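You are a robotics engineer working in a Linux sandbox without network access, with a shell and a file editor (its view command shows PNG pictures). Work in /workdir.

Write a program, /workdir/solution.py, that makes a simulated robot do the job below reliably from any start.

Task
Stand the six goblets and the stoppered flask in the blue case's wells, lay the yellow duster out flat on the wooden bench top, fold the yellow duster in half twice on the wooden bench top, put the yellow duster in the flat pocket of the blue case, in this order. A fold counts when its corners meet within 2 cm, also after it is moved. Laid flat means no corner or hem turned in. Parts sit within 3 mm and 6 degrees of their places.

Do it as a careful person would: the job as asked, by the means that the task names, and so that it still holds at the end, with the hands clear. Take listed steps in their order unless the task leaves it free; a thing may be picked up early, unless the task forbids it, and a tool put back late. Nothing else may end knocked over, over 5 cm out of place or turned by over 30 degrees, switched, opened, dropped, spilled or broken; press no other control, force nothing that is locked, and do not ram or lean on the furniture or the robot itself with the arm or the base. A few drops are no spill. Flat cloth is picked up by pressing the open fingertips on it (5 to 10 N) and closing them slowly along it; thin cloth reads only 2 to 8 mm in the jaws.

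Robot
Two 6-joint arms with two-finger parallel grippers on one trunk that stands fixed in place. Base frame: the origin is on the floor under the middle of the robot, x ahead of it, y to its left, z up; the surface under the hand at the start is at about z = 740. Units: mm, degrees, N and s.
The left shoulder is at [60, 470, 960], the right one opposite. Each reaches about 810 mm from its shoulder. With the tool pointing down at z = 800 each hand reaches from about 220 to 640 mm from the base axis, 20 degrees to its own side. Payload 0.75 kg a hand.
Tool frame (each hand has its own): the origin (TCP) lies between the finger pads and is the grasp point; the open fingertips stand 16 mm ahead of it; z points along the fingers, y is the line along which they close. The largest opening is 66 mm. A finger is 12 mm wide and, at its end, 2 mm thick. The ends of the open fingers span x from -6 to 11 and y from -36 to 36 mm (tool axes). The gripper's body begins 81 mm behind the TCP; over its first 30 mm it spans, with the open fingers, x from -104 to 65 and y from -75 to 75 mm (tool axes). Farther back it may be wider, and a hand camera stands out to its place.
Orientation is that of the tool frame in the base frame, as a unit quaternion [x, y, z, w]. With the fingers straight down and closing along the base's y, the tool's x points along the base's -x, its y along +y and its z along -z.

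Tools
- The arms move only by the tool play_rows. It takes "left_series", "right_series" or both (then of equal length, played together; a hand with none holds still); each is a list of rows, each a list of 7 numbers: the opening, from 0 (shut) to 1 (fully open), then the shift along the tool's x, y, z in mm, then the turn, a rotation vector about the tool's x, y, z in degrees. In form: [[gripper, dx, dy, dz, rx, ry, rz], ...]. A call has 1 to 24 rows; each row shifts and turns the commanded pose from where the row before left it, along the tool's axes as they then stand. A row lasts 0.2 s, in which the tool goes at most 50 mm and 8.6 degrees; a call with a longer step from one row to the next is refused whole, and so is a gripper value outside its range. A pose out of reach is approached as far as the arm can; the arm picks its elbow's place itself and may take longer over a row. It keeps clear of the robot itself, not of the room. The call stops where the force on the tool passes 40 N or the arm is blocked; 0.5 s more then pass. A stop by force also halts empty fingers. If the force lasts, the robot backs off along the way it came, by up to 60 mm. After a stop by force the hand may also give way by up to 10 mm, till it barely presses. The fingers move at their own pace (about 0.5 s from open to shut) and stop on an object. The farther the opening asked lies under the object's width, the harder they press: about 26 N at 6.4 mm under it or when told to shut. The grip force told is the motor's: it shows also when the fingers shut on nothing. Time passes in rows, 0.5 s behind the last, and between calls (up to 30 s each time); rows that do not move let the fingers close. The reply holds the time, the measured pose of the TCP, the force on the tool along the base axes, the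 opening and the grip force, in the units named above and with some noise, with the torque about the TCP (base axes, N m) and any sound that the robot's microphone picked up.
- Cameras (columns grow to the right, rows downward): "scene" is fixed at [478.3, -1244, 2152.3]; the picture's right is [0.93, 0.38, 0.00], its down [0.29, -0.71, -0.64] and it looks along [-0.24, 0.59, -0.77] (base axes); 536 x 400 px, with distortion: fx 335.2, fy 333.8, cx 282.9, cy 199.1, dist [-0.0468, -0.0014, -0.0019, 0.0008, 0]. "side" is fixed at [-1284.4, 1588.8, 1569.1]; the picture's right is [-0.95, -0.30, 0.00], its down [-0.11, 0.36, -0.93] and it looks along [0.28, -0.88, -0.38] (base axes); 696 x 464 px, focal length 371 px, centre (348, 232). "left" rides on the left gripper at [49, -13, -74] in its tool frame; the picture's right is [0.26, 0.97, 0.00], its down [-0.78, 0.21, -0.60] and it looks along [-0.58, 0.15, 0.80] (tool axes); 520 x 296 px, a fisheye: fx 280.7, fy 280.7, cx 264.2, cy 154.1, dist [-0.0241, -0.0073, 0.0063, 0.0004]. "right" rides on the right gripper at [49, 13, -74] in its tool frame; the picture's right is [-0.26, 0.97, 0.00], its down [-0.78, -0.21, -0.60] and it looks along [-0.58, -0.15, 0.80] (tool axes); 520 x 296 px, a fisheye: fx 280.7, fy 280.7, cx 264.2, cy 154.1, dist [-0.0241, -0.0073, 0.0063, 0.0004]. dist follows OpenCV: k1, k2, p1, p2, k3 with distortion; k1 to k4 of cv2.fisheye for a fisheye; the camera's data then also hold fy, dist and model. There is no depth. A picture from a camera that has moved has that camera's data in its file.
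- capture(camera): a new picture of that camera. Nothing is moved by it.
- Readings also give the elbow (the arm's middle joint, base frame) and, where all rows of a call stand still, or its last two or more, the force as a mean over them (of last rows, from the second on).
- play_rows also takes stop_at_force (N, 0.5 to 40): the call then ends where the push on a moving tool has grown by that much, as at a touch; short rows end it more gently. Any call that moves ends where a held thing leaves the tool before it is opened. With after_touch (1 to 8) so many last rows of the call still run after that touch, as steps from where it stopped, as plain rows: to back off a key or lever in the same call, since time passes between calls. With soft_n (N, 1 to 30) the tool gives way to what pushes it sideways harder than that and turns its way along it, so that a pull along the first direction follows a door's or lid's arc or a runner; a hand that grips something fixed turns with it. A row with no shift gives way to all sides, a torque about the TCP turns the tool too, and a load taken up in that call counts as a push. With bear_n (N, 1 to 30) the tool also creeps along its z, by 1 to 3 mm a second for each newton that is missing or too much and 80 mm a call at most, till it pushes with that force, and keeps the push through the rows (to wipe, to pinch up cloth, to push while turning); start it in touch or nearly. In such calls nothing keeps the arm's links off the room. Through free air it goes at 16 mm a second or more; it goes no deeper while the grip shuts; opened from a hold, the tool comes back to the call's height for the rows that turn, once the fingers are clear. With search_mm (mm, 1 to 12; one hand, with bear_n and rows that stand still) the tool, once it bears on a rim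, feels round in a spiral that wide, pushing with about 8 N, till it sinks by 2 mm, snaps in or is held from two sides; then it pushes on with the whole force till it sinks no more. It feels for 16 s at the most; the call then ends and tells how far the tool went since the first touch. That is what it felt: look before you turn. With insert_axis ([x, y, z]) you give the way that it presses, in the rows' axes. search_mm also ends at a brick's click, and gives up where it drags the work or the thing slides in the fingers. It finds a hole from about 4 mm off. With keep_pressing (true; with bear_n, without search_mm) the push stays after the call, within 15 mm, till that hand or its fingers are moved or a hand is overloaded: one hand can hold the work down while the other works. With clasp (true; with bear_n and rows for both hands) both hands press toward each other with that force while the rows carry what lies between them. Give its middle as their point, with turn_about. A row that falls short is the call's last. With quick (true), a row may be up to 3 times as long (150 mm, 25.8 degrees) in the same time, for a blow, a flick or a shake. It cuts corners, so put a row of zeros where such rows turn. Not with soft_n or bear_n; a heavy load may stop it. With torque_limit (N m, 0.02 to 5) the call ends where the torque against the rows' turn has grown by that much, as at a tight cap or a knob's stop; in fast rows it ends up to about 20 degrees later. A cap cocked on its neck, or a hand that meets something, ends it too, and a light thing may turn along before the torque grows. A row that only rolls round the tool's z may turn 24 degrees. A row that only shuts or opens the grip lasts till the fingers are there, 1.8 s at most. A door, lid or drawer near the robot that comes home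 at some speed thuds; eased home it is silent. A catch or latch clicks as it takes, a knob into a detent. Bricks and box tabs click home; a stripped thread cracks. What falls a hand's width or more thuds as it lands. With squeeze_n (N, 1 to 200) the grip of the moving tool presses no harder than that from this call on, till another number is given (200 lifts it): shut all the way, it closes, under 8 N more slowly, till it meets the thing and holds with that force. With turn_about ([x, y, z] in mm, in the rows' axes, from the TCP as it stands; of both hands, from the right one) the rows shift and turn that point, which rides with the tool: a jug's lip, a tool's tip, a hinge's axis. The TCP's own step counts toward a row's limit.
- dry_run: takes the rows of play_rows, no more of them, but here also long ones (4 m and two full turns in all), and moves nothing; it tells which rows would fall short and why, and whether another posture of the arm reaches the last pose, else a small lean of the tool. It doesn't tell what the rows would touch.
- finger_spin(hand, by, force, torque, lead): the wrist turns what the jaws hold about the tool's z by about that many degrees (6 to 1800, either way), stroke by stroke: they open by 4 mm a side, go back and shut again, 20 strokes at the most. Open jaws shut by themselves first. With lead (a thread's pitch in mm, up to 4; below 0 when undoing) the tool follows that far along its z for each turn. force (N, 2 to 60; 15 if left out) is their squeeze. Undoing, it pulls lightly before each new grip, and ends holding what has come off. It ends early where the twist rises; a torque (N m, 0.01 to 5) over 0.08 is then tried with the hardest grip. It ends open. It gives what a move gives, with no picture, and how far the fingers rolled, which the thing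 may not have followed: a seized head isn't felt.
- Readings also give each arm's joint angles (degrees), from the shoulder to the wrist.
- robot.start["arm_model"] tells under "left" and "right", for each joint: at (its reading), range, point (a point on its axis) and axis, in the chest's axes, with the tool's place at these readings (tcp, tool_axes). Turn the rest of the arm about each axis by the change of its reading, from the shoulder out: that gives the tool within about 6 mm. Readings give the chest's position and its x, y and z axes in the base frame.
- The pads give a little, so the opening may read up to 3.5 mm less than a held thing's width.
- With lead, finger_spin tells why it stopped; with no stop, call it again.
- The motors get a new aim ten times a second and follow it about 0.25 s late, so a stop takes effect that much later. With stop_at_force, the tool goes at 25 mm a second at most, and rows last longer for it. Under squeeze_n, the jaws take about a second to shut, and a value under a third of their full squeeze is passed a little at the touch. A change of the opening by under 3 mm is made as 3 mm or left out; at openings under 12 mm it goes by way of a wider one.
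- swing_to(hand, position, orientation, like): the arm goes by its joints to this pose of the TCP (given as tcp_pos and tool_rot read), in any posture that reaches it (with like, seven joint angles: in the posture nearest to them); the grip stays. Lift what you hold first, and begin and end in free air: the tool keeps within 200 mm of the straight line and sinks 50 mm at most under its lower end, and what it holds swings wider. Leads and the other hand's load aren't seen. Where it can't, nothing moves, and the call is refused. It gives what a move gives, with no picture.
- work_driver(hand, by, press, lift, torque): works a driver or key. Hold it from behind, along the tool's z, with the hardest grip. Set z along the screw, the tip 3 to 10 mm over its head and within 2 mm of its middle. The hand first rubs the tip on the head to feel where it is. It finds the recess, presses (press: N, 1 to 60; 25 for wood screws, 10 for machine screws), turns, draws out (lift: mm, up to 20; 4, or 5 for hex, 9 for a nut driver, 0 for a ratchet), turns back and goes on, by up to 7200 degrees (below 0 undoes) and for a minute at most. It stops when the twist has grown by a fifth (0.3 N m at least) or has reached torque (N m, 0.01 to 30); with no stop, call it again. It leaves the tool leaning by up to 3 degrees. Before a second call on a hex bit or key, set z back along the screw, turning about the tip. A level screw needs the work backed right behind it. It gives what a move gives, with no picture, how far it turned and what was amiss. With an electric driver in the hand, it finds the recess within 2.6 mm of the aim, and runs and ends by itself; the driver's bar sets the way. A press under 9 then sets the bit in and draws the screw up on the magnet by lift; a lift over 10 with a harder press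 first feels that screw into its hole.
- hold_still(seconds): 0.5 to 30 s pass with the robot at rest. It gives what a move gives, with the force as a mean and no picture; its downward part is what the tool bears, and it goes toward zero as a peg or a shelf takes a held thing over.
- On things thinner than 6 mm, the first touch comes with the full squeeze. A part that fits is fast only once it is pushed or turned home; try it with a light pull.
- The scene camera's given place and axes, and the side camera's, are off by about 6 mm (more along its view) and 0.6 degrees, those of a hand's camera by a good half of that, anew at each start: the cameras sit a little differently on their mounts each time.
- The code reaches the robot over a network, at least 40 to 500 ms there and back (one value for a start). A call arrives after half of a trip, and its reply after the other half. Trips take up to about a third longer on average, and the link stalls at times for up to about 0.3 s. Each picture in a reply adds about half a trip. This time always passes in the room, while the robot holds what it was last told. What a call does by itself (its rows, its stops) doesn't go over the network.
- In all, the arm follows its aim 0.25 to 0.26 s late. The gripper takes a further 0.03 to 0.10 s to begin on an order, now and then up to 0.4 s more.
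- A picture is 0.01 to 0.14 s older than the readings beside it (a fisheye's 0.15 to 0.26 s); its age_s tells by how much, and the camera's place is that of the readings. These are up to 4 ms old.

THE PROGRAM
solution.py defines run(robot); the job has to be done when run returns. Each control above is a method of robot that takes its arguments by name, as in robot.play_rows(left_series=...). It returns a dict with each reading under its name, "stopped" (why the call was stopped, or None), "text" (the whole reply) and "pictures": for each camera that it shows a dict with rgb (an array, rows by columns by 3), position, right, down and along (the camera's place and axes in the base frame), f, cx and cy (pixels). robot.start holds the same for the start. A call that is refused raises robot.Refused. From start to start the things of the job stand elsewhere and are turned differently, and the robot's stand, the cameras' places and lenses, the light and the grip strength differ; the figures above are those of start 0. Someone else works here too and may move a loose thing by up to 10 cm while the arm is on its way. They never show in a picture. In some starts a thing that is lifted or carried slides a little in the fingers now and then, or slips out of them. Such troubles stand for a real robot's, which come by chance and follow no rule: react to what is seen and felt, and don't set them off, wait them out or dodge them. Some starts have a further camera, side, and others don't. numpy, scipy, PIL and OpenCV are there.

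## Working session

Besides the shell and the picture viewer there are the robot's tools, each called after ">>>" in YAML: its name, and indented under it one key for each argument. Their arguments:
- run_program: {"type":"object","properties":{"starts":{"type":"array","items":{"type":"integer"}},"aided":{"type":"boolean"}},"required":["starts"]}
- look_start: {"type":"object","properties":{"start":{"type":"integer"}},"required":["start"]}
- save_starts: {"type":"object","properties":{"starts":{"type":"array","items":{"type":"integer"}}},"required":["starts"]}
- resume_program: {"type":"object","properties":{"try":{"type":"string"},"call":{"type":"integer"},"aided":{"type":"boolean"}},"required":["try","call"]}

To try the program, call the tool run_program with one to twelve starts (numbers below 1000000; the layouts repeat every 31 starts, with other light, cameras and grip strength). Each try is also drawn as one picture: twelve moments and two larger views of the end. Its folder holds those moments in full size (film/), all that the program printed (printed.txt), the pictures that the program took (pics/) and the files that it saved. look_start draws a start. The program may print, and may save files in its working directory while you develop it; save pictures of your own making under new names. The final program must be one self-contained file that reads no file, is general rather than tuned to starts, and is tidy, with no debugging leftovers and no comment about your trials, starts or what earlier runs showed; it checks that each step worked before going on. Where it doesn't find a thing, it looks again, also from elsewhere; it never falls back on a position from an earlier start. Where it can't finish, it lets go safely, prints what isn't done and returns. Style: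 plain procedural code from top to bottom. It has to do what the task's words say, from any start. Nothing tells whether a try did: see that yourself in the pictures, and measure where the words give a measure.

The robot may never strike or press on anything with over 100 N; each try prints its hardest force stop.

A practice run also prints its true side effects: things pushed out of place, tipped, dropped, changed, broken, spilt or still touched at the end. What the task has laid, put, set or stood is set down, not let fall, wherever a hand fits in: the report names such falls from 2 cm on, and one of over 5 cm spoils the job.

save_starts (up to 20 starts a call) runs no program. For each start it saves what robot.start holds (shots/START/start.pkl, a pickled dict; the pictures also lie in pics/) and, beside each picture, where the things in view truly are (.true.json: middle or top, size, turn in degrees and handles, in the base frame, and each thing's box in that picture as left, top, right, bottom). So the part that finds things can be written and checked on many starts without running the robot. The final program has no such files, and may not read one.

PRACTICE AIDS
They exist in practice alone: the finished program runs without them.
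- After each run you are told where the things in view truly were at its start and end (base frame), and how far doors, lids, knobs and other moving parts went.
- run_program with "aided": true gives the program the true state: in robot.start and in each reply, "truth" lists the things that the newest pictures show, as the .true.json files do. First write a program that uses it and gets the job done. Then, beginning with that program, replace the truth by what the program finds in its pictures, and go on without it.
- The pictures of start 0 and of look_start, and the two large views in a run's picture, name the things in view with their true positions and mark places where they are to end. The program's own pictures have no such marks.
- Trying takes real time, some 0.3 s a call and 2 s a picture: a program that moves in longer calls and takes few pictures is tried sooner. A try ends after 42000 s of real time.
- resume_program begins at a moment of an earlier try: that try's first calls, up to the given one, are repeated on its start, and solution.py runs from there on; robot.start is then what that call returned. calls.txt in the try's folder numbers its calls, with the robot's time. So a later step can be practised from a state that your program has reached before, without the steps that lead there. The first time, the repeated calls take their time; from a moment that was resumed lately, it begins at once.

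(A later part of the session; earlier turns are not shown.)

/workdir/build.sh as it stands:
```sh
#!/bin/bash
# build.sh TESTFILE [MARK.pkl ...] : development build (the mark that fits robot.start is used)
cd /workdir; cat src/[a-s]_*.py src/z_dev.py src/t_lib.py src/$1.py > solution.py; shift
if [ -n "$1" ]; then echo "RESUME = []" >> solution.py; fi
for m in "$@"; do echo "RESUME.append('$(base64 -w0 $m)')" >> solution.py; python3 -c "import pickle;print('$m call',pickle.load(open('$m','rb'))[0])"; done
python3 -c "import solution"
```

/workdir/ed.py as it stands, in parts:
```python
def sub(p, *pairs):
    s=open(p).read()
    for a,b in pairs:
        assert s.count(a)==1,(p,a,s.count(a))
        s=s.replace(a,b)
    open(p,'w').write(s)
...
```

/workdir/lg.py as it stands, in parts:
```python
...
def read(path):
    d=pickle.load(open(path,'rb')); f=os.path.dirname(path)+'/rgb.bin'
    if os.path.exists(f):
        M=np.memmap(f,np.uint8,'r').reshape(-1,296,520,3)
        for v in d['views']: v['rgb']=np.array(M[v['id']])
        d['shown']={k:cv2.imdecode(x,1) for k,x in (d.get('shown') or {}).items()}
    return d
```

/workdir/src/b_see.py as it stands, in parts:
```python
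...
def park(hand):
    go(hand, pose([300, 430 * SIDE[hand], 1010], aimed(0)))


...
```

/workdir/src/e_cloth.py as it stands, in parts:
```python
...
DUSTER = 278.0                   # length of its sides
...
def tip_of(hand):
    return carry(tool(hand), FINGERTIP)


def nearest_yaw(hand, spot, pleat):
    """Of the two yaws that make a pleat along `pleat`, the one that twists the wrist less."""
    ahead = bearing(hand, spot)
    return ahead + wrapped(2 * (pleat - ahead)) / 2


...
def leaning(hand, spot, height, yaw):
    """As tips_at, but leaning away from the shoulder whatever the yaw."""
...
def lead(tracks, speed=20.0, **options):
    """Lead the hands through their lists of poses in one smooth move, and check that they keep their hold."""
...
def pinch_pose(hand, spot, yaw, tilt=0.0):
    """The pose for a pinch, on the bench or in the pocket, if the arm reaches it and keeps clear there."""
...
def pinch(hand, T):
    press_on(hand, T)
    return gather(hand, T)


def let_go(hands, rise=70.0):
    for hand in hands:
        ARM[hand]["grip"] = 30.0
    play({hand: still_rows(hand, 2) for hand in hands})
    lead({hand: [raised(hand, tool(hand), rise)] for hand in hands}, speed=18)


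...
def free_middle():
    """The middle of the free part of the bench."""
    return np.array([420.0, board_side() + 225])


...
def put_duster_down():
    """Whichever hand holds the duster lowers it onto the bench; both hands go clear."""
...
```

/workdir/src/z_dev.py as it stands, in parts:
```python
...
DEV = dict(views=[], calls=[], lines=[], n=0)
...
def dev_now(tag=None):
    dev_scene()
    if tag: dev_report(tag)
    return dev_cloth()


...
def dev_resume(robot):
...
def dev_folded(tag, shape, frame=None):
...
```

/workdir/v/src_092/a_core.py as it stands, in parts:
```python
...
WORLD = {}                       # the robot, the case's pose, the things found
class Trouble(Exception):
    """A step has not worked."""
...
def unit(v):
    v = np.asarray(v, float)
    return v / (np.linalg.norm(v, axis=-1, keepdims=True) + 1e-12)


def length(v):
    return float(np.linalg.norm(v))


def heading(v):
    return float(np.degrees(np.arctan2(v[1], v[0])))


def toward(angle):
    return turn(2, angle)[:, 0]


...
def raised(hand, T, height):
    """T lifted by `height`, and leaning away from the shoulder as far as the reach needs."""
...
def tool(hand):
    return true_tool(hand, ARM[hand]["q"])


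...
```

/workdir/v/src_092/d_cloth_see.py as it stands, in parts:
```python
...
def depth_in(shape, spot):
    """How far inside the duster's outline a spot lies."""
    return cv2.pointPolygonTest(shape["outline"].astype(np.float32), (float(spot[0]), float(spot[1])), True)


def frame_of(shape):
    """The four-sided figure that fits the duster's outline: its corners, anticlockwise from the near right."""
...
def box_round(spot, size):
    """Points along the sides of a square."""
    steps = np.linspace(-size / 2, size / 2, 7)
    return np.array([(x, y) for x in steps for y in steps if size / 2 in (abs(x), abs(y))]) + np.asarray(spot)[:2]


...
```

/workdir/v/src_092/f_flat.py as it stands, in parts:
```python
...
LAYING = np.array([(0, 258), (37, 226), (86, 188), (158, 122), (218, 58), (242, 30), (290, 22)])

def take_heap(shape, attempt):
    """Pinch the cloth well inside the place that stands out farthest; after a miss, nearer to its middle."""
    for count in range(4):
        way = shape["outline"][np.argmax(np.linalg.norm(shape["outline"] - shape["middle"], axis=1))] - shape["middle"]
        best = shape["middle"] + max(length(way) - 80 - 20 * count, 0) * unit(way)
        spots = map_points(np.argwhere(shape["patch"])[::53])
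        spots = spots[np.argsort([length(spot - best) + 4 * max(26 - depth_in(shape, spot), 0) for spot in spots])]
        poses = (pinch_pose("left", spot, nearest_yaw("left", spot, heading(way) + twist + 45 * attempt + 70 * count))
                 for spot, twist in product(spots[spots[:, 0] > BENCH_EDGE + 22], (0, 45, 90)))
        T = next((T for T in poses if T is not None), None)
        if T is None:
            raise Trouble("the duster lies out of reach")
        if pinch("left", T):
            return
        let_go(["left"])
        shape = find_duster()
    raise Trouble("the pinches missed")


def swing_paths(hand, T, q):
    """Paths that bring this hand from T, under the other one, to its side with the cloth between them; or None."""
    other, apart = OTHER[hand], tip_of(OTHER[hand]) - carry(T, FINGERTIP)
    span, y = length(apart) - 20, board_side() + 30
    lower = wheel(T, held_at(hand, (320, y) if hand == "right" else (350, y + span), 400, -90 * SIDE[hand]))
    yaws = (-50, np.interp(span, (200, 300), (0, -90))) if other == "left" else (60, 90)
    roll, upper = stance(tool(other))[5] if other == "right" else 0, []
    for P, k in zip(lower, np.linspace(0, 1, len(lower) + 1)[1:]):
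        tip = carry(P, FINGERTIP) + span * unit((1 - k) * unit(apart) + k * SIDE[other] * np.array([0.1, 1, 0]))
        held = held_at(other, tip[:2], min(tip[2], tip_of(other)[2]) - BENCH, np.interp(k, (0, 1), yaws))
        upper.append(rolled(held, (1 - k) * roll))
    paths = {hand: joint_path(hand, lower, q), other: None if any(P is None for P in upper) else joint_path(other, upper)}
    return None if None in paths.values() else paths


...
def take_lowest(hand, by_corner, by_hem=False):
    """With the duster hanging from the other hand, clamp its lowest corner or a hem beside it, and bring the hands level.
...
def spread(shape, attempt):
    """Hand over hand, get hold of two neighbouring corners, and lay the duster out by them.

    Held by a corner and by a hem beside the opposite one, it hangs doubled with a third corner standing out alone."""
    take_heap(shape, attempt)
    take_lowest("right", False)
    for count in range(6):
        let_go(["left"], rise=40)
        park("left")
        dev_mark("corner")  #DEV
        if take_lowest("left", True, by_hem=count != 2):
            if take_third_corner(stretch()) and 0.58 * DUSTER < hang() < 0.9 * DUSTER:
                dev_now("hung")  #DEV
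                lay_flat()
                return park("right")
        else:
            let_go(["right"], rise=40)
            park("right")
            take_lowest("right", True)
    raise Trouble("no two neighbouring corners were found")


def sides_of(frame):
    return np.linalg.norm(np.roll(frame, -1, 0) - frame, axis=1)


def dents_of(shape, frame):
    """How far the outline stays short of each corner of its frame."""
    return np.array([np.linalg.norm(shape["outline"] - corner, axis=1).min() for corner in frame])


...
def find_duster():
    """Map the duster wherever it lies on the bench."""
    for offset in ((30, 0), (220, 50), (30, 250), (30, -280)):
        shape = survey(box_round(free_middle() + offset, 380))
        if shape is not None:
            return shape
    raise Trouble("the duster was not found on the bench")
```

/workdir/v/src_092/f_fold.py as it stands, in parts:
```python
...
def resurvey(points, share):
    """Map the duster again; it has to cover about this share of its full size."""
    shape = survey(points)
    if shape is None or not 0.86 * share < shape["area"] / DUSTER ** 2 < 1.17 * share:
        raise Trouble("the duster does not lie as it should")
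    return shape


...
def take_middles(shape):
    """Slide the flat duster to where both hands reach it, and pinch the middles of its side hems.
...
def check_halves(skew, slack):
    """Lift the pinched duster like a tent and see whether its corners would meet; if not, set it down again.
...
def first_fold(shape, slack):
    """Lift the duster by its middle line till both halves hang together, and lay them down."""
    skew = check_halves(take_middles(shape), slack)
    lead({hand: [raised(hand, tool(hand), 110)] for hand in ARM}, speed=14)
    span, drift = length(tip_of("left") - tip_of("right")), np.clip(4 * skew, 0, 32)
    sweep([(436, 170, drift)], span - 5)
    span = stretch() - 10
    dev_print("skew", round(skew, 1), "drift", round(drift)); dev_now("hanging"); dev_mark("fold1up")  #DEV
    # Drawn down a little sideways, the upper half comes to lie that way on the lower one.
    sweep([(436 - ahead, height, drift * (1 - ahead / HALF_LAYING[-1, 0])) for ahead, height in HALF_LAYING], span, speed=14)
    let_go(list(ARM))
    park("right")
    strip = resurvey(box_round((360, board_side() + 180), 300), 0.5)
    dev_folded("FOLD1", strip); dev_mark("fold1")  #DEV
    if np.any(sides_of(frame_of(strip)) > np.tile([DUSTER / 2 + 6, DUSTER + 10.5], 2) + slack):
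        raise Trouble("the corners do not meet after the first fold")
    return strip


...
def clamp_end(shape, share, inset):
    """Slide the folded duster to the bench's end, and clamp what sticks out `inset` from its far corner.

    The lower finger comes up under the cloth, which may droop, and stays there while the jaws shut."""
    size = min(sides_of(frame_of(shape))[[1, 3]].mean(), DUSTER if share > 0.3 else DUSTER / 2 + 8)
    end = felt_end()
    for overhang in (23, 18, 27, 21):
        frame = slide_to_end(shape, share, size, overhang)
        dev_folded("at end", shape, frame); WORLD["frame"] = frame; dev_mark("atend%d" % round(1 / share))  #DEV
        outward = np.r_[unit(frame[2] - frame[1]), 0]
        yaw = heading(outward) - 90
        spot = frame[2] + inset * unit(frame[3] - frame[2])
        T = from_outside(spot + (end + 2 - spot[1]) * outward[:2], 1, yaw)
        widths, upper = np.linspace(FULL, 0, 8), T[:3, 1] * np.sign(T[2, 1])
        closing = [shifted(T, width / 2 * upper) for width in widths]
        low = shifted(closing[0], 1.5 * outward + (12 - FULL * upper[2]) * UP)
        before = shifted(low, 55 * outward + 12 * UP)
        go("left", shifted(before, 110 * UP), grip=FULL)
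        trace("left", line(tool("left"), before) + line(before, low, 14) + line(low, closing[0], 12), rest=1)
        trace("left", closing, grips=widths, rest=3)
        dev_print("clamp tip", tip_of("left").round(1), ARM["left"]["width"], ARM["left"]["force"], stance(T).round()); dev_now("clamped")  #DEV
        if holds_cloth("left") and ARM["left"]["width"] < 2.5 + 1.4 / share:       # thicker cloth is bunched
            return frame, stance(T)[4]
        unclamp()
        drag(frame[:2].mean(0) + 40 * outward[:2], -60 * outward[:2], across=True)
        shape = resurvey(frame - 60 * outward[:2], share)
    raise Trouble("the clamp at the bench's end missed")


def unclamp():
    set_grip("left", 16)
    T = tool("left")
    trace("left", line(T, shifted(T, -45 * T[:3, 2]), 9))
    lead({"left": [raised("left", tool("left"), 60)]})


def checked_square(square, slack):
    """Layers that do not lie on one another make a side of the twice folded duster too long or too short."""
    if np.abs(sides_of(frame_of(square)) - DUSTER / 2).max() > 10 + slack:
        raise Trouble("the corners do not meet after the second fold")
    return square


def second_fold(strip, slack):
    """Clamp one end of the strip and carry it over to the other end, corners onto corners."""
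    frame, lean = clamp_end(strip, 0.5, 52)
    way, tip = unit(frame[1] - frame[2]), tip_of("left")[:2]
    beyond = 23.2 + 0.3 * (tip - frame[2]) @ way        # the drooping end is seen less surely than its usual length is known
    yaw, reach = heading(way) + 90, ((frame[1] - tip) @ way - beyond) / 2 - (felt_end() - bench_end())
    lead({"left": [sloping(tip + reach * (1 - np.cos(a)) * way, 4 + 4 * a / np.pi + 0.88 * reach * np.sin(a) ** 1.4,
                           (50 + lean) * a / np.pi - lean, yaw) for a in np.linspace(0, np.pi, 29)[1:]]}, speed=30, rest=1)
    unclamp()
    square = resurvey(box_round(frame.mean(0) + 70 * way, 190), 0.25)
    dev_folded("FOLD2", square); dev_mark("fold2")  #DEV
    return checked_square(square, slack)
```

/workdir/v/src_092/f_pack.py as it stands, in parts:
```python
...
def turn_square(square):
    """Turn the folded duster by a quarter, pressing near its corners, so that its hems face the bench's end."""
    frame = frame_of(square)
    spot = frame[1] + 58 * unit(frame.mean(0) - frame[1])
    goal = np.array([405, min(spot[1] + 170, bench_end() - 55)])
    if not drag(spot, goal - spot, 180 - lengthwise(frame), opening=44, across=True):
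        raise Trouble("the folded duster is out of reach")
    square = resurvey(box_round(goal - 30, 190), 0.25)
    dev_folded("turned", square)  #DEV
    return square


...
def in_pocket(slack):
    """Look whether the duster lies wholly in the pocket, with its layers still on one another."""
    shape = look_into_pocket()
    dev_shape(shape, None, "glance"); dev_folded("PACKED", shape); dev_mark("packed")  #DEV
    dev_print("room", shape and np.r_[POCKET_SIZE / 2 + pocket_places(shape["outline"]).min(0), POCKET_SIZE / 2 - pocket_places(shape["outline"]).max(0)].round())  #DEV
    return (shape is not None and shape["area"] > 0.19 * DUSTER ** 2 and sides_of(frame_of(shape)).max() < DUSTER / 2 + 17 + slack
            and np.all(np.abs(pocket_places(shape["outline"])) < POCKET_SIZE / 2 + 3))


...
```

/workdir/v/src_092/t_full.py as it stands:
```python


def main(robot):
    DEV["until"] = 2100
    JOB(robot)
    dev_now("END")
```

```bash
cd /workdir && cat src/t_cloth.py src/t_lib.py && cat > /tmp/e.py <<'E'
from ed import *
sub('src/f_flat.py',
('''def swing_paths(hand, T, q):''','''def open_square(shape, crease):
    """Undo the second fold, which runs along `crease`: lift the upper half, and draw the strip out on the bench."""
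    for _ in range(3):
        yaw = nearest_yaw("left", free_middle(), crease)
        T = pinch_pose("left", shape["middle"], yaw)
        if T is None or shape["area"] > 0.31 * DUSTER ** 2 or sides_of(frame_of(shape)).max() > 0.7 * DUSTER:
            break
        if pinch("left", T):
            lead({"left": [raised("left", T, 250)]})
            lead({"left": [leaning("left", free_middle() + (ahead - 130) * toward(crease + 90)[:2], height, yaw)
                           for ahead, height in [(0, 270), *(0.85 * LAYING)]]})
        let_go(["left"])
        shape = find_duster()
        dev_folded("opened", shape)  #DEV
    return shape


def take_upper_layer(strip):
    """Pinch the once folded duster on its middle line, where the lower layer lies flat and so stays behind."""
    frame = frame_of(strip)
    along = unit(max(frame[1] - frame[0], frame[2] - frame[1], key=length))
    spots = [strip["middle"] + side * off * along for off in (70, 50, 30, 0) for side in (1, -1)]
    poses = (pinch_pose("left", spot, nearest_yaw("left", spot, heading(along) + 90)) for spot in spots if depth_in(strip, spot) > 55)
    T = next((T for T in poses if T is not None), None)
    return T is not None and pinch("left", T)


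def take_duster(shape, attempt):
    """Get the duster to hang open from the left hand, undoing the folds that it has been given."""
    folds, WORLD["folds"] = WORLD["folds"], []
    if len(folds) > 1:
        shape = open_square(shape, folds[1])
    if not (folds and take_upper_layer(shape)):
        take_heap(shape, attempt)


def swing_paths(hand, T, q):'''),
('''    take_heap(shape, attempt)
    take_lowest("right", False)
''','''    take_duster(shape, attempt)
    take_lowest("right", False)
    spans = []
'''),
('''        else:
            let_go(["right"], rise=40)
''','''        else:
            spans.append(length(tip_of("left") - tip_of("right")))
            if len(spans) > 1 and max(spans[-2:]) < 0.81 * DUSTER:
                raise Trouble("it keeps hanging doubled")
            let_go(["right"], rise=40)
'''))
sub('src/f_fold.py',
('''    skew = check_halves(take_middles(shape), slack)
''','''    skew = check_halves(take_middles(shape), slack)
    WORLD["folds"] = [90]
'''),
('''    unclamp()
    square = resurvey(''','''    unclamp()
    WORLD["folds"] = [90, 0]
    square = resurvey('''))
sub('src/f_pack.py',
('''    square = resurvey(box_round(goal - 30, 190), 0.25)
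''','''    WORLD["folds"] = [0, 90]
    square = resurvey(box_round(goal - 30, 190), 0.25)
'''),
('''    park("right")
    for attempt''','''    WORLD["folds"] = []          # the headings of the folds that the duster lies in
    park("right")
    for attempt'''))
E
PYTHONPATH=. python3 /tmp/e.py; cat > src/t_unfold.py <<'E'


def main(robot):
    dev_resume(robot)
    WORLD["folds"] = [90, 0]
    put_duster_down()
    take_duster(find_duster(), 1)
    lead({"left": [raised("left", tool("left"), 380)]}, rest=6); dev_now("LIFTED")
    take_lowest("right", False)
    let_go(["left"], rise=40); dev_now("R holds")
E
./build.sh t_unfold runs/092_start31/mark_fold2.pkl
```

```text
def main(robot):
    dev_begin(robot)
    DEV["budget"] = 3
    park("right")
    see_to_duster()
    dev_print("CLOTH DONE")


def dev_begin(robot):
    if not dev_resume(robot):
        wake_up(robot)
        park("left"); calibrate("right"); park("right"); calibrate("left")
        anchor("left"); dev_mark("cal")
runs/092_start31/mark_fold2.pkl call 602
```

```bash
cd /workdir && for f in runs/*/mark_fold2.pkl; do d=$(dirname $f); echo $d $(grep "MARK fold2" $d/log.txt | tail -1 | cut -c1-14) $(grep "real time" $d/log.txt | cut -c1-40) $(grep "\] FOLD2" $d/log.txt | tail -1 | grep -o "APART.*"); done
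```

```text
runs/024_start5 [260 479s] MAR [276 506s] real time 163
runs/055_start0 [209 409s] MAR [209 409s] real time 176
runs/061_start13 [302 640s] MAR [343 732s] real time 2311 APART [3, 5, 8, 8, 9, 11]
runs/072_start3 [528 1229s] MA [566 1336s] real time 870 APART [5, 6, 8, 10, 11, 11]
runs/075_start1 [452 825s] MAR [495 926s] real time 1833 APART [6, 7, 9, 9, 11, 14]
runs/075_start20 [626 1196s] MA [670 1298s] real time 2682 APART [7, 20, 21, 36, 41, 41]
runs/079_start14 [700 1610s] MA [743 1727s] real time 5124 APART [4, 15, 17, 22, 23, 33]
runs/080_start0 [440 861s] MAR [479 964s] real time 2734 APART [5, 5, 10, 12, 16, 20]
runs/080_start10 [409 878s] MAR [444 974s] real time 2643 APART [2, 2, 9, 9, 10, 10]
runs/080_start13 [437 857s] MAR [472 947s] real time 2718 APART [3, 5, 8, 8, 8, 9]
runs/080_start14 [990 2344s] MA [1026 2446s] real time 7393 APART [6, 7, 10, 12, 16, 16]
runs/080_start19 [419 862s] MAR [454 955s] real time 2765 APART [5, 10, 12, 14, 19, 23]
runs/080_start22 [491 1042s] MA [526 1142s] real time 2843 APART [4, 7, 8, 9, 11, 13]
runs/080_start24 [1335 2980s] M [1342 2991s] real time 8336 APART [10, 13, 13, 14, 22, 27]
runs/080_start4 [402 828s] MAR [438 922s] real time 2783 APART [4, 9, 12, 14, 17, 25]
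runs/080_start7 [778 1539s] MA [815 1635s] real time 4458 APART [1, 6, 8, 9, 9, 10]
runs/082_start1 [394 682s] MAR [436 781s] real time 1998 APART [2, 11, 11, 12, 14, 14]
runs/082_start12 [475 852s] MAR [516 951s] real time 2398 APART [3, 5, 7, 7, 9, 9]
runs/082_start2 [683 1310s] MA [727 1421s] real time 3671 APART [8, 13, 14, 18, 19, 20]
runs/082_start21 [768 1480s] MA [805 1557s] real time 4536 APART [3, 5, 12, 13, 15, 15]
runs/082_start5 [431 807s] MAR [475 917s] real time 2381 APART [4, 7, 10, 13, 13, 13]
runs/082_start8 [422 848s] MAR [463 958s] real time 2472 APART [4, 7, 10, 11, 14, 18]
runs/082_start9 [418 834s] MAR [459 940s] real time 2339 APART [6, 7, 8, 9, 10, 13]
runs/092_start31 [602 1394s] MA [932 2138s] real time 7909 APART [9, 10, 11, 15, 18, 24]
```

```bash
cd /workdir && ./build.sh t_unfold runs/082_start9/mark_fold2.pkl
```

```text
runs/082_start9/mark_fold2.pkl call 418
```

>>> resume_program:
  try: "082_start9"
  call: 418
  aided: true

```text
start 9: the program ran to its end; ended at 952 s after 56 calls; force stops 0; side effects: duster is still touched; picture: runs/093_start9/film.png
truly, at the start (base frame, mm): small goblet middle [324.0, -156.0, 782.0], turned 138.0 degrees; small goblet middle [320.0, -260.0, 782.0], turned -90.0 degrees; small goblet middle [405.0, -156.0, 782.0], turned -37.0 degrees; small goblet middle [401.0, -240.0, 782.0], turned -93.0 degrees; small goblet middle [475.0, -166.0, 782.0], turned 5.0 degrees; small goblet middle [460.0, -260.0, 782.0], turned -90.0 degrees; engraved flask middle [555.0, -175.0, 805.0], turned -90.0 degrees; flask stopper middle [559.0, -229.0, 771.0], turned 105.0 degrees; yellow duster middle [578.0, 420.0, 755.0], its own corners [[518.0, 352.0, 741.0], [495.0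, 411.0, 768.0], [646.0, 511.0, 741.0], [614.0, 341.0, 752.0]], 28% lying open; wooden bench top top [630.0, 110.0, 740.0], turned 90.0 degrees; flat pocket of the blue case top [384.0, -17.0, 756.0], turned 90.0 degrees; goblet set board middle [445.0, -110.0, 753.0], turned -90.0 degrees; blue presentation case middle [445.0, -17.0, 767.0], turned -90.0 degrees
truly, at the end (base frame, mm): small goblet middle [503.0, -90.0, 798.0], turned 138.0 degrees; small goblet middle [504.0, -42.0, 798.0], turned -114.0 degrees; small goblet middle [562.0, 53.0, 798.0], turned 83.0 degrees; small goblet middle [561.0, -90.0, 798.0], turned -130.0 degrees; small goblet middle [504.0, 55.0, 798.0], turned 101.0 degrees; small goblet middle [504.0, 6.0, 798.0], turned -19.0 degrees; engraved flask middle [562.0, -18.0, 821.0], turned -90.0 degrees; flask stopper middle [562.0, -18.0, 882.0], turned 74.0 degrees; yellow duster middle [322.0, 133.0, 965.0], its own corners [[279.0, 176.0, 793.0], [309.0, 69.0, 897.0], [318.0, 98.0, 1166.0], [331.0, 65.0, 914.0]], 13% lying open; wooden bench top top [630.0, 110.0, 740.0], turned 90.0 degrees; flat pocket of the blue case top [383.0, -17.0, 756.0], turned 89.0 degrees; blue presentation case middle [443.0, -18.0, 767.0], turned -91.0 degrees
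```

```bash
cd /workdir; cut -c1-230 runs/093*/log.txt
```

```text
[428 848s] map view 2 n 3 area 20648.0 open 0.27
[432 856s] pinch left [353. 532. 744.] yaw 0 tilt 0 down [ 0.6  1.3 -2.3  0.1 -0.2 -0.1] [-0.8 -0.3 11. ]
[435 862s]  width 1.9
[442 881s] map view 3 n 1 area 38894.0 open 0.51
[442 881s] opened area 38894 sides [273, 204, 155, 219] dents [32, 10, 18, 22] open 0.51 corners [[544, 278, 741], [322, 218, 741], [385, 274, 749], [462, 374, 741]] APART [85]
[446 890s] pinch left [454. 341. 744.] yaw -78 tilt 0 down [-0.2  0.7 -3.2  0.  -0.   0. ] [-0.5 -0.1 10.8]
[449 901s]  width 1.7
[452 908s] LIFTED open 0.13 top 1149.0 corners [[513.0, 266.0, 1104.0], [442.0, 322.0, 947.0], [474.0, 325.0, 886.0], [465.0, 365.0, 1118.0]] sides [181, 69, 236, 110, 229, 178] {}
[465 928s] lowest right [ 406.   37. 1110.] views 3 hang 259 angle 90 ('c2', 'err', array([ 1., -0.,  4.]), 'others', array([ -4.,  50., 174., 223.]))
[465 928s] clamp right [ 399.   45. 1136.  107.  140.  115.] cost -40.6 of -52.9 opening 66.0
[470 942s] clamped 1.7 span 229 corners in tool [[-6.0, -3.0, -21.0], [26.0, -4.0, 33.0]]
[474 951s] R holds open 0.1 top 1166.0 corners [[275.0, 166.0, 793.0], [294.0, 103.0, 896.0], [322.0, 102.0, 1166.0], [309.0, 94.0, 911.0]] sides [122, 271, 255, 142, 381, 23] {}
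[474 951s] real time 290 MB 197 cpu 3
```

```bash
cd /workdir && grep -h "" /dev/null; for d in runs/07[2-9]* runs/08[0-2]* runs/092_start31; do grep -E "\] (FOLD2|turned|PACKED) area" $d/log.txt | sed -E 's/^\[[^]]*\] //; s/ open.*APART \[.*[ []([0-9]+)\]/ => \1/; s/area //; s/sides //; s/dents //; s/, /,/g' | tr '\n' '|' | sed "s|^|${d#runs/} |; s/|FOLD2/\n            FOLD2/g"; grep -q "\] FOLD2" $d/log.txt && echo; done
```

```text
072_start3 FOLD2 20153 [141,140,143,140] [1,1,4,3] => 11|turned 20281 [141,142,141,143] [3,2,1,4] => 10|PACKED 15412 [112,138,108,138] [6,2,2,1] => 9|
073_start3 PACKED 15419 [112,137,108,138] [6,2,2,1] => 9|PACKED 16728 [120,147,124,127] [7,3,12,1] => 17|PACKED 17644 [125,152,131,126] [8,3,15,2] => 26|074_start3 PACKED 16124 [129,137,102,139] [7,3,0,2] => 9|075_start1 FOLD2 20473 [147,148,143,134] [1,6,6,4] => 14|turned 20663 [135,148,149,142] [4,2,6,6] => 13|PACKED 19297 [143,133,138,140] [6,2,2,6] => 12|
075_start20 FOLD2 20425 [149,146,140,134] [1,6,3,10] => 41|turned 20337 [136,149,144,139] [11,1,6,2] => 36|PACKED 19773 [133,165,138,128] [5,6,10,6] => 54|
079_start14 FOLD2 19725 [142,153,143,124] [1,8,7,7] => 33|turned 19787 [127,141,154,142] [13,1,8,7] => 32|PACKED 16947 [125,135,116,145] [8,3,3,5] => 23|
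080_start0 FOLD2 20213 [141,141,141,142] [1,3,3,7] => 20|turned 19910 [141,143,141,137] [6,3,3,2] => 20|PACKED 19025 [145,136,127,142] [10,7,2,1] => 18|
080_start10 FOLD2 20912 [145,142,146,144] [9,3,3,1] => 10|turned 21052 [144,147,142,145] [2,10,4,2] => 10|PACKED 17834 [147,136,111,144] [8,2,3,3] => 16|
080_start13 FOLD2 19647 [136,144,143,137] [9,3,4,4] => 9|turned 19727 [138,136,143,145] [5,10,3,4] => 9|PACKED 19000 [139,134,137,137] [3,0,1,3] => 14|
080_start14 FOLD2 19921 [145,150,141,127] [2,9,4,6] => 24
            FOLD2 19985 [139,145,143,137] [0,9,3,4] => 16|turned 20073 [137,139,146,142] [4,0,8,4] => 16|PACKED 17784 [138,138,121,137] [4,1,9,1] => 22|
080_start19 FOLD2 21063 [144,144,144,147] [11,3,1,1] => 23|turned 21207 [148,148,143,143] [2,14,4,0] => 24|PACKED 17700 [135,135,124,144] [10,5,7,9] => 25|
080_start22 FOLD2 19518 [134,140,144,138] [6,4,2,4] => 13|turned 19706 [140,135,140,145] [5,5,4,2] => 14|PACKED 16934 [115,135,126,146] [8,2,6,3] => 17|
080_start24 FOLD2 20754 [133,155,147,146] [12,15,3,5] => 27|
080_start4 FOLD2 20873 [141,150,146,140] [2,10,5,4] => 25|turned 20837 [140,142,149,145] [4,3,11,5] => 25|PACKED 17643 [145,135,114,139] [9,1,3,5] => 16|
080_start7 FOLD2 21875 [133,157,146,155] [9,3,1,5] => 38
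            FOLD2 20731 [140,148,145,140] [5,5,4,2] => 10|turned 21062 [142,143,148,145] [3,5,5,3] => 9|PACKED 19622 [141,134,143,141] [3,3,4,4] => 10|
082_start1 FOLD2 20844 [145,141,144,144] [6,2,4,3] => 14|turned 20813 [144,144,142,144] [3,6,3,3] => 16|PACKED 17337 [137,137,115,138] [9,4,1,3] => 12|
082_start12 FOLD2 20311 [143,142,142,140] [2,3,4,3] => 9|turned 20432 [141,143,142,143] [5,2,4,5] => 8|PACKED 18929 [138,133,134,141] [4,2,1,3] => 12|
082_start2 FOLD2 20537 [141,145,141,142] [3,2,6,1] => 20|turned 20454 [142,140,145,141] [1,3,2,4] => 20|PACKED 17108 [151,129,106,145] [12,3,0,4] => 23|
082_start21 FOLD2 20719 [151,140,140,143] [4,10,2,2] => 15|turned 20724 [142,151,139,141] [2,4,9,1] => 16|PACKED 17458 [118,141,129,139] [0,4,8,5] => 13|
082_start5 FOLD2 20276 [143,146,141,136] [3,4,5,1] => 13|turned 20399 [140,143,143,142] [2,7,2,3] => 14|PACKED 19356 [139,132,143,140] [4,1,1,5] => 16|
082_start8 FOLD2 20215 [144,144,143,137] [3,8,7,4] => 18|turned 20069 [137,143,143,142] [4,3,8,6] => 19|PACKED 16421 [128,134,106,147] [10,1,1,1] => 12|
082_start9 FOLD2 20439 [145,142,142,140] [3,2,3,2] => 13|turned 20443 [139,145,142,142] [2,3,3,3] => 13|PACKED 17985 [145,138,115,138] [7,3,1,1] => 8|
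092_start31 FOLD2 20982 [151,145,143,139] [3,9,4,1] => 24|
```

```bash
cd /workdir && cat > v/dr.py <<'E'
import glob,re,sys,numpy as np
for f in sorted(sum([glob.glob('/workdir/runs/%s*/log.txt'%a) for a in sys.argv[1:]],[])):
    L=open(f).read().splitlines()
    for i,l in enumerate(L):
        if '] draped' not in l: continue
        back=lambda key:[x for x in L[:i] if key in x][-1]
        c=np.array(eval(re.search(r'corners (\[\[.*?\]\])',l)[1])); k=c[:,2].argmax(); s=c[[(k+1)%4,(k+3)%4],:2]; s=s[np.argsort(s[:,0])]
        cl=back('] clamp left'); st=re.search(r'left \[(.*?)\]',cl)[1].split()
        nxt=[]
        for x in L[i+1:]:
            if 'lowest' in x or 'SPREAD' in x or 'MISHAP' in x or '] FLAT' in x: nxt.append(x.split('] ')[1][:6]); break
            if '] apex' in x: nxt.append('fit'+x.split()[-1])
            if '] third' in x: nxt.append('noT' if 'False' in x else 'd'+x.split()[-1])
            if ' width' in x: nxt.append('w'+x.split()[-1])
            if '] hung' in x: nxt.append('hung')
            if '] stretch' in x: nxt=[n for n in nxt if n[0]!='s']+['s'+re.search(r'span (\d+)',x)[1]]
            if '] map view' in x: nxt.append(x.split()[-1][1:])
        print(f.split('/')[-2].replace('_start','/'),l.split()[1][:-1],'yaw/tilt/roll',' '.join(x[:-1] for x in st[3:]),'op',cl.split()[-1],'cone',back('] cone').split('cone [')[1].split('.')[0].strip(),'w',back('] clamped').split()[3],'span',re.search(r'span (\d+)',back('] stretch'))[1],'open',l.split()[4],(s-c[k,:2]).astype(int).ravel().tolist(),' '.join(nxt))
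E
python3 v/dr.py 080 082 092 | cut -c1-190
```

```text
080/0 172s yaw/tilt/roll -122 160 -91 op 52 cone 38 w 1.6 span 269 open 0.56 [-133, 200, -5, 222] fit1.5 w1.9 s189 hung .93 .97 FLAT o
080/0 582s yaw/tilt/roll -108 160 20 op 52 cone 48 w 1.6 span 271 open 0.53 [-139, 200, -9, 237] fit1.4 w1.9 s202 hung .93 .96 .98 FLAT o
080/10 168s yaw/tilt/roll -105 160 15 op 52 cone 38 w 1.6 span 253 open 0.44 [-110, 142, -48, 228] fit3.6 lowest
080/10 239s yaw/tilt/roll -106 150 26 op 52 cone 38 w 1.6 span 245 open 0.46 [-113, 123, -2, 227] fit0.7 lowest
080/10 409s yaw/tilt/roll -106 160 -102 op 52 cone 35 w 1.5 span 263 open 0.52 [-127, 173, 3, 213] fit1.2 w2.1 s168 hung .91 .98 .98 .98 .98 .98 .97 .91 .98 .99 FLAT o
080/13 197s yaw/tilt/roll -121 160 -61 op 52 cone 80 w 1.7 span 206 open 0.67 [-171, 18, 92, 212] fit0.5 w1.7 s206 hung .38 SPREAD
080/13 402s yaw/tilt/roll -94 160 11 op 52 cone 43 w 1.7 span 288 open 0.48 [-116, 215, 2, 240] fit1.2 w1.7 s204 hung .94 .98 FLAT o
080/14 195s yaw/tilt/roll -79 150 6 op 52 cone 30 w 1.5 span 284 open 0.42 [-95, 137, -32, 247] fit1.8 lowest
080/14 273s yaw/tilt/roll -76 150 -2 op 52 cone 49 w 1.7 span 278 open 0.44 [-106, 157, -18, 252] fit1.4 lowest
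080/14 461s yaw/tilt/roll -79 140 -109 op 52 cone 39 w 1.5 span 284 open 0.46 [-131, 210, -22, 235] fit1.0 w1.7 s180 hung .88 .98 .97 .98 .96 .93 .92 .87 .98 .99 FLAT o
080/14 1100s yaw/tilt/roll -78 140 8 op 52 cone 31 w 1.5 span 303 open 0.39 [-93, 182, -25, 260] fit3.1 w1.7 s146 lowest
080/14 1210s yaw/tilt/roll -121 160 27 op 36 cone 42 w 1.7 span 294 open 0.4 [-81, 175, -19, 254] fit3.5 w1.7 s142 lowest
080/14 1422s yaw/tilt/roll -125 150 -81 op 52 cone 32 w 1.8 span 292 open 0.5 [-114, 177, 54, 221] fit1.9 w1.7 s155 lowest
080/14 1525s yaw/tilt/roll -106 160 -108 op 36 cone 65 w 1.5 span 265 open 0.34 [-79, 148, -28, 234] fit6.4 lowest
080/14 1604s yaw/tilt/roll -77 150 -115 op 52 cone 44 w 1.5 span 251 open 0.35 [-99, 134, 12, 226] fit1.6 MISHAP
080/14 1850s yaw/tilt/roll -85 150 -3 op 36 cone 38 w 1.5 span 288 open 0.56 [-124, 199, -4, 209] fit1.6 w1.7 s168 hung .79 .88 .95 .97 .97 .97 .98 .98 .96 .89 .8 .94 .99 FLAT o
080/19 176s yaw/tilt/roll -82 150 -13 op 52 cone 31 w 1.6 span 279 open 0.52 [-125, 156, -11, 219] fit1.4 lowest
080/19 248s yaw/tilt/roll -84 110 -8 op 52 cone 32 w 1.9 span 277 open 0.56 [-140, 137, -4, 225] fit1.0 lowest
080/19 408s yaw/tilt/roll -94 160 -97 op 52 cone 38 w 1.6 span 280 open 0.42 [-119, 199, 77, 242] fit1.5 w1.9 s174 hung .83 .82 .96 .97 .97 .88 .91 .88 .93 .98 FLAT o
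080/2 177s yaw/tilt/roll -122 150 -25 op 52 cone 86 w 1.2 span 240 open 0.63 [-127, 37, 73, 201] fit11.7 lowest
080/2 245s yaw/tilt/roll -81 150 -114 op 52 cone 30 w 1.6 span 246 open 0.3 [-74, 137, -9, 178] fit6.6 lowest
080/2 411s yaw/tilt/roll -105 160 41 op 36 cone 45 w 1.6 span 266 open 0.45 [-109, 177, -5, 224] fit1.5 w1.8 s151 lowest
080/2 502s yaw/tilt/roll -93 150 3 op 52 cone 36 w 1.6 span 254 open 0.5 [-124, 139, 27, 208] fit1.3 lowest
080/2 572s yaw/tilt/roll -91 150 23 op 52 cone 30 w 1.6 span 263 open 0.49 [-128, 139, 5, 206] fit1.1 MISHAP
080/2 792s yaw/tilt/roll -106 150 3 op 36 cone 58 w 2.1 span 227 open 0.22 [50, 228, 102, 217] fit27.2 lowest
080/2 902s yaw/tilt/roll -124 160 -40 op 36 cone 54 w 2.3 span 244 open 0.21 [30, 240, 43, 246] fit37.3 lowest
080/2 1097s yaw/tilt/roll -123 160 -58 op 52 cone 37 w 1.6 span 233 open 0.32 [-44, 109, 45, 207] fit3.7 lowest
080/2 1306s yaw/tilt/roll -122 160 -69 op 52 cone 55 w 4.6 span 237 open 0.32 [-46, 135, 0, 244] fit16.1 MISHAP
080/2 1459s yaw/tilt/roll -104 160 37 op 52 cone 34 w 1.6 span 253 open 0.37 [-114, 139, -34, 194] fit1.3 lowest
080/2 1571s yaw/tilt/roll -105 150 25 op 52 cone 37 w 1.6 span 268 open 0.39 [-116, 139, -42, 198] fit1.4 lowest
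080/2 1768s yaw/tilt/roll -103 140 36 op 52 cone 44 w 1.6 span 233 open 0.42 [-170, 93, -75, 140] fit0.9 lowest
080/2 1840s yaw/tilt/roll -120 160 -60 op 52 cone 57 w 1.6 span 240 open 0.37 [-134, 79, -59, 195] fit1.1 lowest
080/2 1925s yaw/tilt/roll -120 160 -18 op 52 cone 40 w 1.6 span 221 open 0.4 [-92, 112, -71, 140] fit8.4 MISHAP
080/22 329s yaw/tilt/roll -124 140 -60 op 52 cone 31 w 1.5 span 291 open 0.46 [-133, 188, -1, 235] fit0.9 w1.9 s168 hung .76 .74 .83 .97 FLAT o
080/24 180s yaw/tilt/roll -123 150 -88 op 52 cone 16 w 1.5 span 290 open 0.42 [-113, 171, -20, 218] fit1.7 w1.9 s152 lowest
080/24 288s yaw/tilt/roll -122 130 -70 op 52 cone 30 w 2.3 span 269 open 0.56 [-137, 132, 5, 218] fit1.0 lowest
080/24 464s yaw/tilt/roll -106 160 26 op 36 cone 55 w 1.9 span 270 open 0.27 [-18, 170, -1, 235] fit9.7 lowest
080/24 539s yaw/tilt/roll -120 130 53 op 52 cone 38 w 1.9 span 278 open 0.28 [-15, 183, 0, 246] fit8.1 w2.1 s188 hung .84 .92 .93 .93 .96 FLAT o
080/24 1754s yaw/tilt/roll -124 160 -37 op 52 cone 17 w 1.3 span 276 open 0.4 [-95, 178, 21, 177] fit2.1 lowest
080/24 1854s yaw/tilt/roll -88 110 -21 op 52 cone 35 w 1.3 span 287 open 0.57 [-129, 138, 44, 183] fit0.6 lowest
080/24 2035s yaw/tilt/roll -108 150 -63 op 36 cone 39 w 1.5 span 276 open 0.44 [-101, 159, 22, 172] fit1.9 lowest
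080/24 2129s yaw/tilt/roll -110 140 -48 op 36 cone 45 w 1.7 span 273 open 0.46 [-107, 157, 28, 176] fit1.8 lowest
080/24 2209s yaw/tilt/roll -110 140 -11 op 36 cone 38 w 1.5 span 288 open 0.44 [-96, 170, 32, 175] fit1.5 MISHAP
080/24 2426s yaw/tilt/roll -125 150 -107 op 52 cone 43 w 1.5 span 262 open 0.48 [-139, 168, -13, 249] fit1.1 w1.9 s181 hung .89 .96 .97 .97 .97 .91 .9 .88 .96 .98 FLAT o
080/3 195s yaw/tilt/roll -95 160 6 op 36 cone 46 w 1.7 span 280 open 0.27 [30, 256, 35, 241] fit37.2 lowest
080/3 281s yaw/tilt/roll -107 150 9 op 52 cone 30 w 1.7 span 290 open 0.51 [-126, 150, -1, 253] fit1.3 lowest
080/3 516s yaw/tilt/roll -79 150 10 op 36 cone 51 w 1.7 span 259 open 0.26 [5, 222, 46, 245] fit19.2 lowest
080/3 598s yaw/tilt/roll -110 160 -26 op 52 cone 33 w 1.5 span 269 open 0.25 [-2, 225, 24, 239] fit15.3 lowest
080/3 676s yaw/tilt/roll -109 160 -56 op 36 cone 37 w 1.7 span 246 open 0.27 [8, 222, 30, 238] fit31.4 MISHAP
080/3 890s yaw/tilt/roll -127 150 -103 op 52 cone 52 w 1.9 span 227 open 0.72 [-199, 53, 88, 214] fit3.5 w1.7 s228 hung .63 .76 .77 .77 .79 .78 .79 .78 .89 .9 .9 .9 .97 .97 .97 .94 .84 .83 .
080/3 1599s yaw/tilt/roll -123 150 -74 op 52 cone 28 w 1.7 span 275 open 0.52 [-108, 174, -21, 206] fit3.4 lowest
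080/3 1961s yaw/tilt/roll -92 160 21 op 36 cone 60 w 1.9 span 240 open 0.22 [-15, 215, 17, 250] fit11.0 lowest
080/3 2047s yaw/tilt/roll -108 160 -125 op 52 cone 42 w 1.7 span 263 open 0.41 [-119, 194, -33, 226] fit1.2 lowest
080/3 2130s yaw/tilt/roll -79 130 5 op 52 cone 39 w 1.5 span 253 open 0.24 [8, 222, 11, 247] fit17.9 MISHAP
080/4 170s yaw/tilt/roll -106 160 -16 op 52 cone 33 w 1.7 span 268 open 0.45 [-101, 161, 28, 231] fit1.2 lowest
080/4 258s yaw/tilt/roll -108 160 18 op 52 cone 36 w 1.7 span 256 open 0.28 [1, 222, 42, 238] fit27.9 lowest
080/4 432s yaw/tilt/roll -79 140 -105 op 52 cone 30 w 1.9 span 263 open 0.48 [-135, 196, -12, 240] fit0.9 w1.9 s177 hung .89 .98 FLAT o
080/7 168s yaw/tilt/roll -79 140 -116 op 52 cone 33 w 1.8 span 283 open 0.33 [-101, 139, -23, 215] fit1.0 lowest
080/7 240s yaw/tilt/roll -121 160 -73 op 52 cone 25 w 1.6 span 292 open 0.45 [-115, 169, -21, 219] fit1.8 w1.6 s183 hung .74 .82 .92 .97 FLAT o
080/7 1173s yaw/tilt/roll -106 150 4 op 52 cone 23 w 1.6 span 290 open 0.51 [-131, 177, -33, 234] fit1.7 w1.9 s183 hung .85 .97 FLAT o
080/9 396s yaw/tilt/roll -120 160 -59 op 52 cone 72 w 1.4 span 256 open 0.48 [-142, 159, 12, 224] fit1.2 w0.0 fit1.9 w1.9 s170 hung .86 .92 .96 .94 .98 FLAT o
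082/1 441s yaw/tilt/roll -123 160 -60 op 52 cone 116 w 1.6 span 282 open 0.57 [-143, 196, 6, 238] fit0.6 d32 w1.6 s193 hung .91 .97 FLAT o
082/12 457s yaw/tilt/roll -121 160 -91 op 52 cone 51 w 1.5 span 250 open 0.56 [-137, 186, 25, 223] fit1.0 d29 w1.3 s203 hung .79 .84 .93 .95 .94 .92 .96 .99 FLAT o
082/2 460s yaw/tilt/roll -80 140 -62 op 52 cone 39 w 1.6 span 297 open 0.5 [-118, 214, -32, 228] fit1.4 d31 w1.8 s193 hung .93 .97 FLAT o
082/2 892s yaw/tilt/roll -109 140 -23 op 52 cone 30 w 1.6 span 288 open 0.53 [-126, 193, -19, 219] fit1.4 d30 w1.8 s184 hung .89 .98 FLAT o
082/21 550s yaw/tilt/roll -94 160 -107 op 52 cone 41 w 1.7 span 252 open 0.21 [-29, 207, -6, 210] fit4.3 d11 lowest
082/21 620s yaw/tilt/roll -79 150 -114 op 52 cone 43 w 1.7 span 275 open 0.2 [-25, 209, 15, 192] fit4.7 d11 lowest
082/21 781s yaw/tilt/roll -92 140 -116 op 52 cone 35 w 1.7 span 258 open 0.36 [-64, 134, 10, 253] fit4.3 noT lowest
082/21 851s yaw/tilt/roll -76 150 -105 op 52 cone 42 w 1.7 span 270 open 0.38 [-103, 172, -3, 254] fit1.1 noT lowest
082/21 922s yaw/tilt/roll -94 160 -87 op 36 cone 44 w 1.7 span 289 open 0.33 [-104, -4, -103, -31] fit1.5 d31 w1.7 s190 hung .9 .93 .96 .96 .96 .96 .97 FLAT o
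082/29 478s yaw/tilt/roll -121 140 -19 op 52 cone 39 w 1.6 span 280 open 0.55 [-130, 167, 19, 222] fit1.2 d-3 lowest
082/29 550s yaw/tilt/roll -121 150 -11 op 52 cone 38 w 1.6 span 280 open 0.56 [-138, 176, 2, 230] fit0.9 d-3 lowest
082/29 703s yaw/tilt/roll -107 160 32 op 52 cone 39 w 1.6 span 259 open 0.54 [-144, 171, -17, 222] fit1.5 d-9 lowest
082/29 775s yaw/tilt/roll -79 140 -123 op 52 cone 58 w 1.6 span 275 open 0.44 [-118, 198, -19, 237] fit1.0 d11 lowest
082/29 877s yaw/tilt/roll -109 150 -75 op 52 cone 100 w 1.6 span 243 open 0.5 [-128, 158, 58, 218] fit0.7 d-12 MISHAP
082/29 1022s yaw/tilt/roll -123 140 -65 op 52 cone 33 w 1.6 span 281 open 0.54 [-133, 192, -5, 229] fit1.6 d10 lowest
082/29 1089s yaw/tilt/roll -110 160 3 op 52 cone 48 w 1.6 span 267 open 0.26 [19, 234, 41, 228] fit14.7 d24 lowest
082/29 1262s yaw/tilt/roll -120 160 -46 op 52 cone 33 w 1.6 span 278 open 0.47 [-103, 155, 9, 235] fit1.2 d7 lowest
082/29 1334s yaw/tilt/roll -122 160 -30 op 52 cone 40 w 1.6 span 277 open 0.48 [-100, 155, 22, 240] fit1.3 d6 lowest
082/29 1410s yaw/tilt/roll -121 140 14 op 52 cone 47 w 1.6 span 300 open 0.58 [-116, 127, 35, 242] fit1.4 d6 MISHAP
082/29 1567s yaw/tilt/roll -121 150 0 op 52 cone 45 w 1.6 span 271 open 0.48 [-102, 154, 39, 219] fit0.9 d8 lowest
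082/29 1636s yaw/tilt/roll -91 150 -109 op 52 cone 51 w 1.8 span 253 open 0.35 [-93, 174, 29, 218] fit0.9 noT lowest
082/29 1794s yaw/tilt/roll -82 140 -4 op 52 cone 36 w 0.8 span 282 open 0.66 [-155, 170, 13, 228] fit0.7 d-8 lowest
082/29 1867s yaw/tilt/roll -108 160 -83 op 36 cone 29 w 1.6 span 268 open 0.49 [-129, 198, 3, 231] fit1.2 d15 lowest
082/29 1943s yaw/tilt/roll -123 150 -68 op 52 cone 30 w 1.8 span 291 open 0.49 [-119, 204, -16, 222] fit0.8 d19 MISHAP
082/29 2095s yaw/tilt/roll -122 160 -124 op 36 cone 38 w 1.6 span 297 open 0.45 [-116, 208, -22, 258] 
082/5 476s yaw/tilt/roll -121 140 -69 op 52 cone 19 w 1.4 span 255 open 0.53 [-133, 184, -13, 215] fit1.0 d31 w1.8 s181 hung .88 .97 FLAT o
082/6 813s yaw/tilt/roll -109 150 -91 op 52 cone 51 w 1.5 span 256 open 0.51 [-140, 155, 21, 226] fit2.3 d-7 lowest
082/6 888s yaw/tilt/roll -108 140 -19 op 52 cone 51 w 1.5 span 278 open 0.55 [-125, 179, -1, 209] fit1.3 d5 lowest
082/6 1088s yaw/tilt/roll -93 150 -109 op 52 cone 44 w 1.5 span 272 open 0.47 [-132, 202, -6, 247] fit0.9 d1 lowest
082/6 1169s yaw/tilt/roll -108 150 -70 op 52 cone 29 w 1.5 span 286 open 0.46 [-123, 199, -49, 229] fit0.8 d3 lowest
082/6 1254s yaw/tilt/roll -104 150 27 op 52 cone 52 w 1.9 span 294 open 0.44 [-110, 195, -26, 228] fit0.9 d7 MISHAP
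082/6 1423s yaw/tilt/roll -107 160 37 op 52 cone 38 w 1.5 span 268 open 0.38 [-100, 189, -24, 211] fit1.1 d-9 lowest
082/6 1502s yaw/tilt/roll -123 160 48 op 36 cone 44 w 1.5 span 257 open 0.5 [-120, 173, -5, 222] fit0.7 d-21 lowest
082/6 1678s yaw/tilt/roll -110 160 -12 op 36 cone 34 w 1.5 span 274 open 0.28 [-2, 246, 33, 239] fit25.4 d7 lowest
082/6 1777s yaw/tilt/roll -108 150 16 op 52 cone 29 w 1.5 span 274 open 0.27 [-8, 239, 25, 242] fit17.7 d0 lowest
082/6 1875s yaw/tilt/roll -122 160 -6 op 52 cone 27 w 1.5 span 272 open 0.28 [-12, 235, 24, 235] fit17.4 d24 MISHAP
082/6 2064s yaw/tilt/roll -83 130 -20 op 52 cone 38 w 1.5 span 306 open 0.44 [-94, 177, 6, 215] fit0.8 d-7 lowest
082/8 544s yaw/tilt/roll -122 160 -33 op 52 cone 89 w 1.6 span 246 open 0.62 [-167, 119, 39, 226] fit1.2 d26 w1.8 s180 hung .78 .85 .97 FLAT o
082/9 536s yaw/tilt/roll -122 160 -96 op 52 cone 17 w 1.7 span 269 open 0.56 [-144, 198, -4, 238] fit1.1 d31 w1.7 s196 hung .9 .98 FLAT o
092/31 640s yaw/tilt/roll -124 160 -8 op 36 cone 49 w 1.6 span 277 open 0.26 [25, 244, 35, 226] fit17.2 d27 lowest
092/31 755s yaw/tilt/roll -110 160 8 op 52 cone 25 w 1.6 span 282 open 0.24 [26, 243, 34, 224] fit23.5 d21 lowest
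092/31 1037s yaw/tilt/roll -83 140 -45 op 36 cone 39 w 1.6 span 289 open 0.56 [-131, 192, -11, 214] fit1.6 d30 w1.9 s181 hung .91 .96 .95 FLAT o
```

```bash
cd /workdir && cat > /tmp/e.py <<'E'
from ed import *
sub('src/f_flat.py',
('''    spans = []
    for count in range(6):
''','''    by_hem, spans = True, []
    for _ in range(7):
'''),
('by_hem=count != 2):','by_hem):'),
('''                return park("right")
''','''                return park("right")
            by_hem = False       # from this hold it would hang the same way again
'''),
('''            take_lowest("right", True)
''','''            take_lowest("right", True)
            by_hem = True
'''))
sub('src/f_fold.py',
('''    """Layers that do not lie on one another make a side of the twice folded duster too long or too short."""
    if np.abs(sides_of(frame_of(square)) - DUSTER / 2).max() > 10 + slack:''',
'''    """Layers that do not lie on one another make a side of the twice folded duster too long or short, or notch a corner."""
    frame = frame_of(square)
    if max(*np.abs(sides_of(frame) - DUSTER / 2), *dents_of(square, frame)) > 10 + slack:'''),
('way, tip = unit(frame[1] - frame[2]), tip_of','way, tip = unit(frame[1] + 3.5 * unit(frame[0] - frame[1]) - frame[2]), tip_of'))
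sub('src/f_pack.py',('DUSTER / 2 + 17 + slack','DUSTER / 2 + 11 + slack'))
E
PYTHONPATH=. python3 /tmp/e.py; sed -i 's/2100/2300/' src/t_full.py; python3 final.py; ./build.sh t_full; rm -rf v/src_092; cp -r src v/src_094; free -m
```

```text
unused: ['gripper_body']
twice: set()
  3014  19914 145783 solution.py
4
               total        used        free      shared  buff/cache   available
Mem:            3984         357        3551          13         308        3627
Swap:              0           0           0
```

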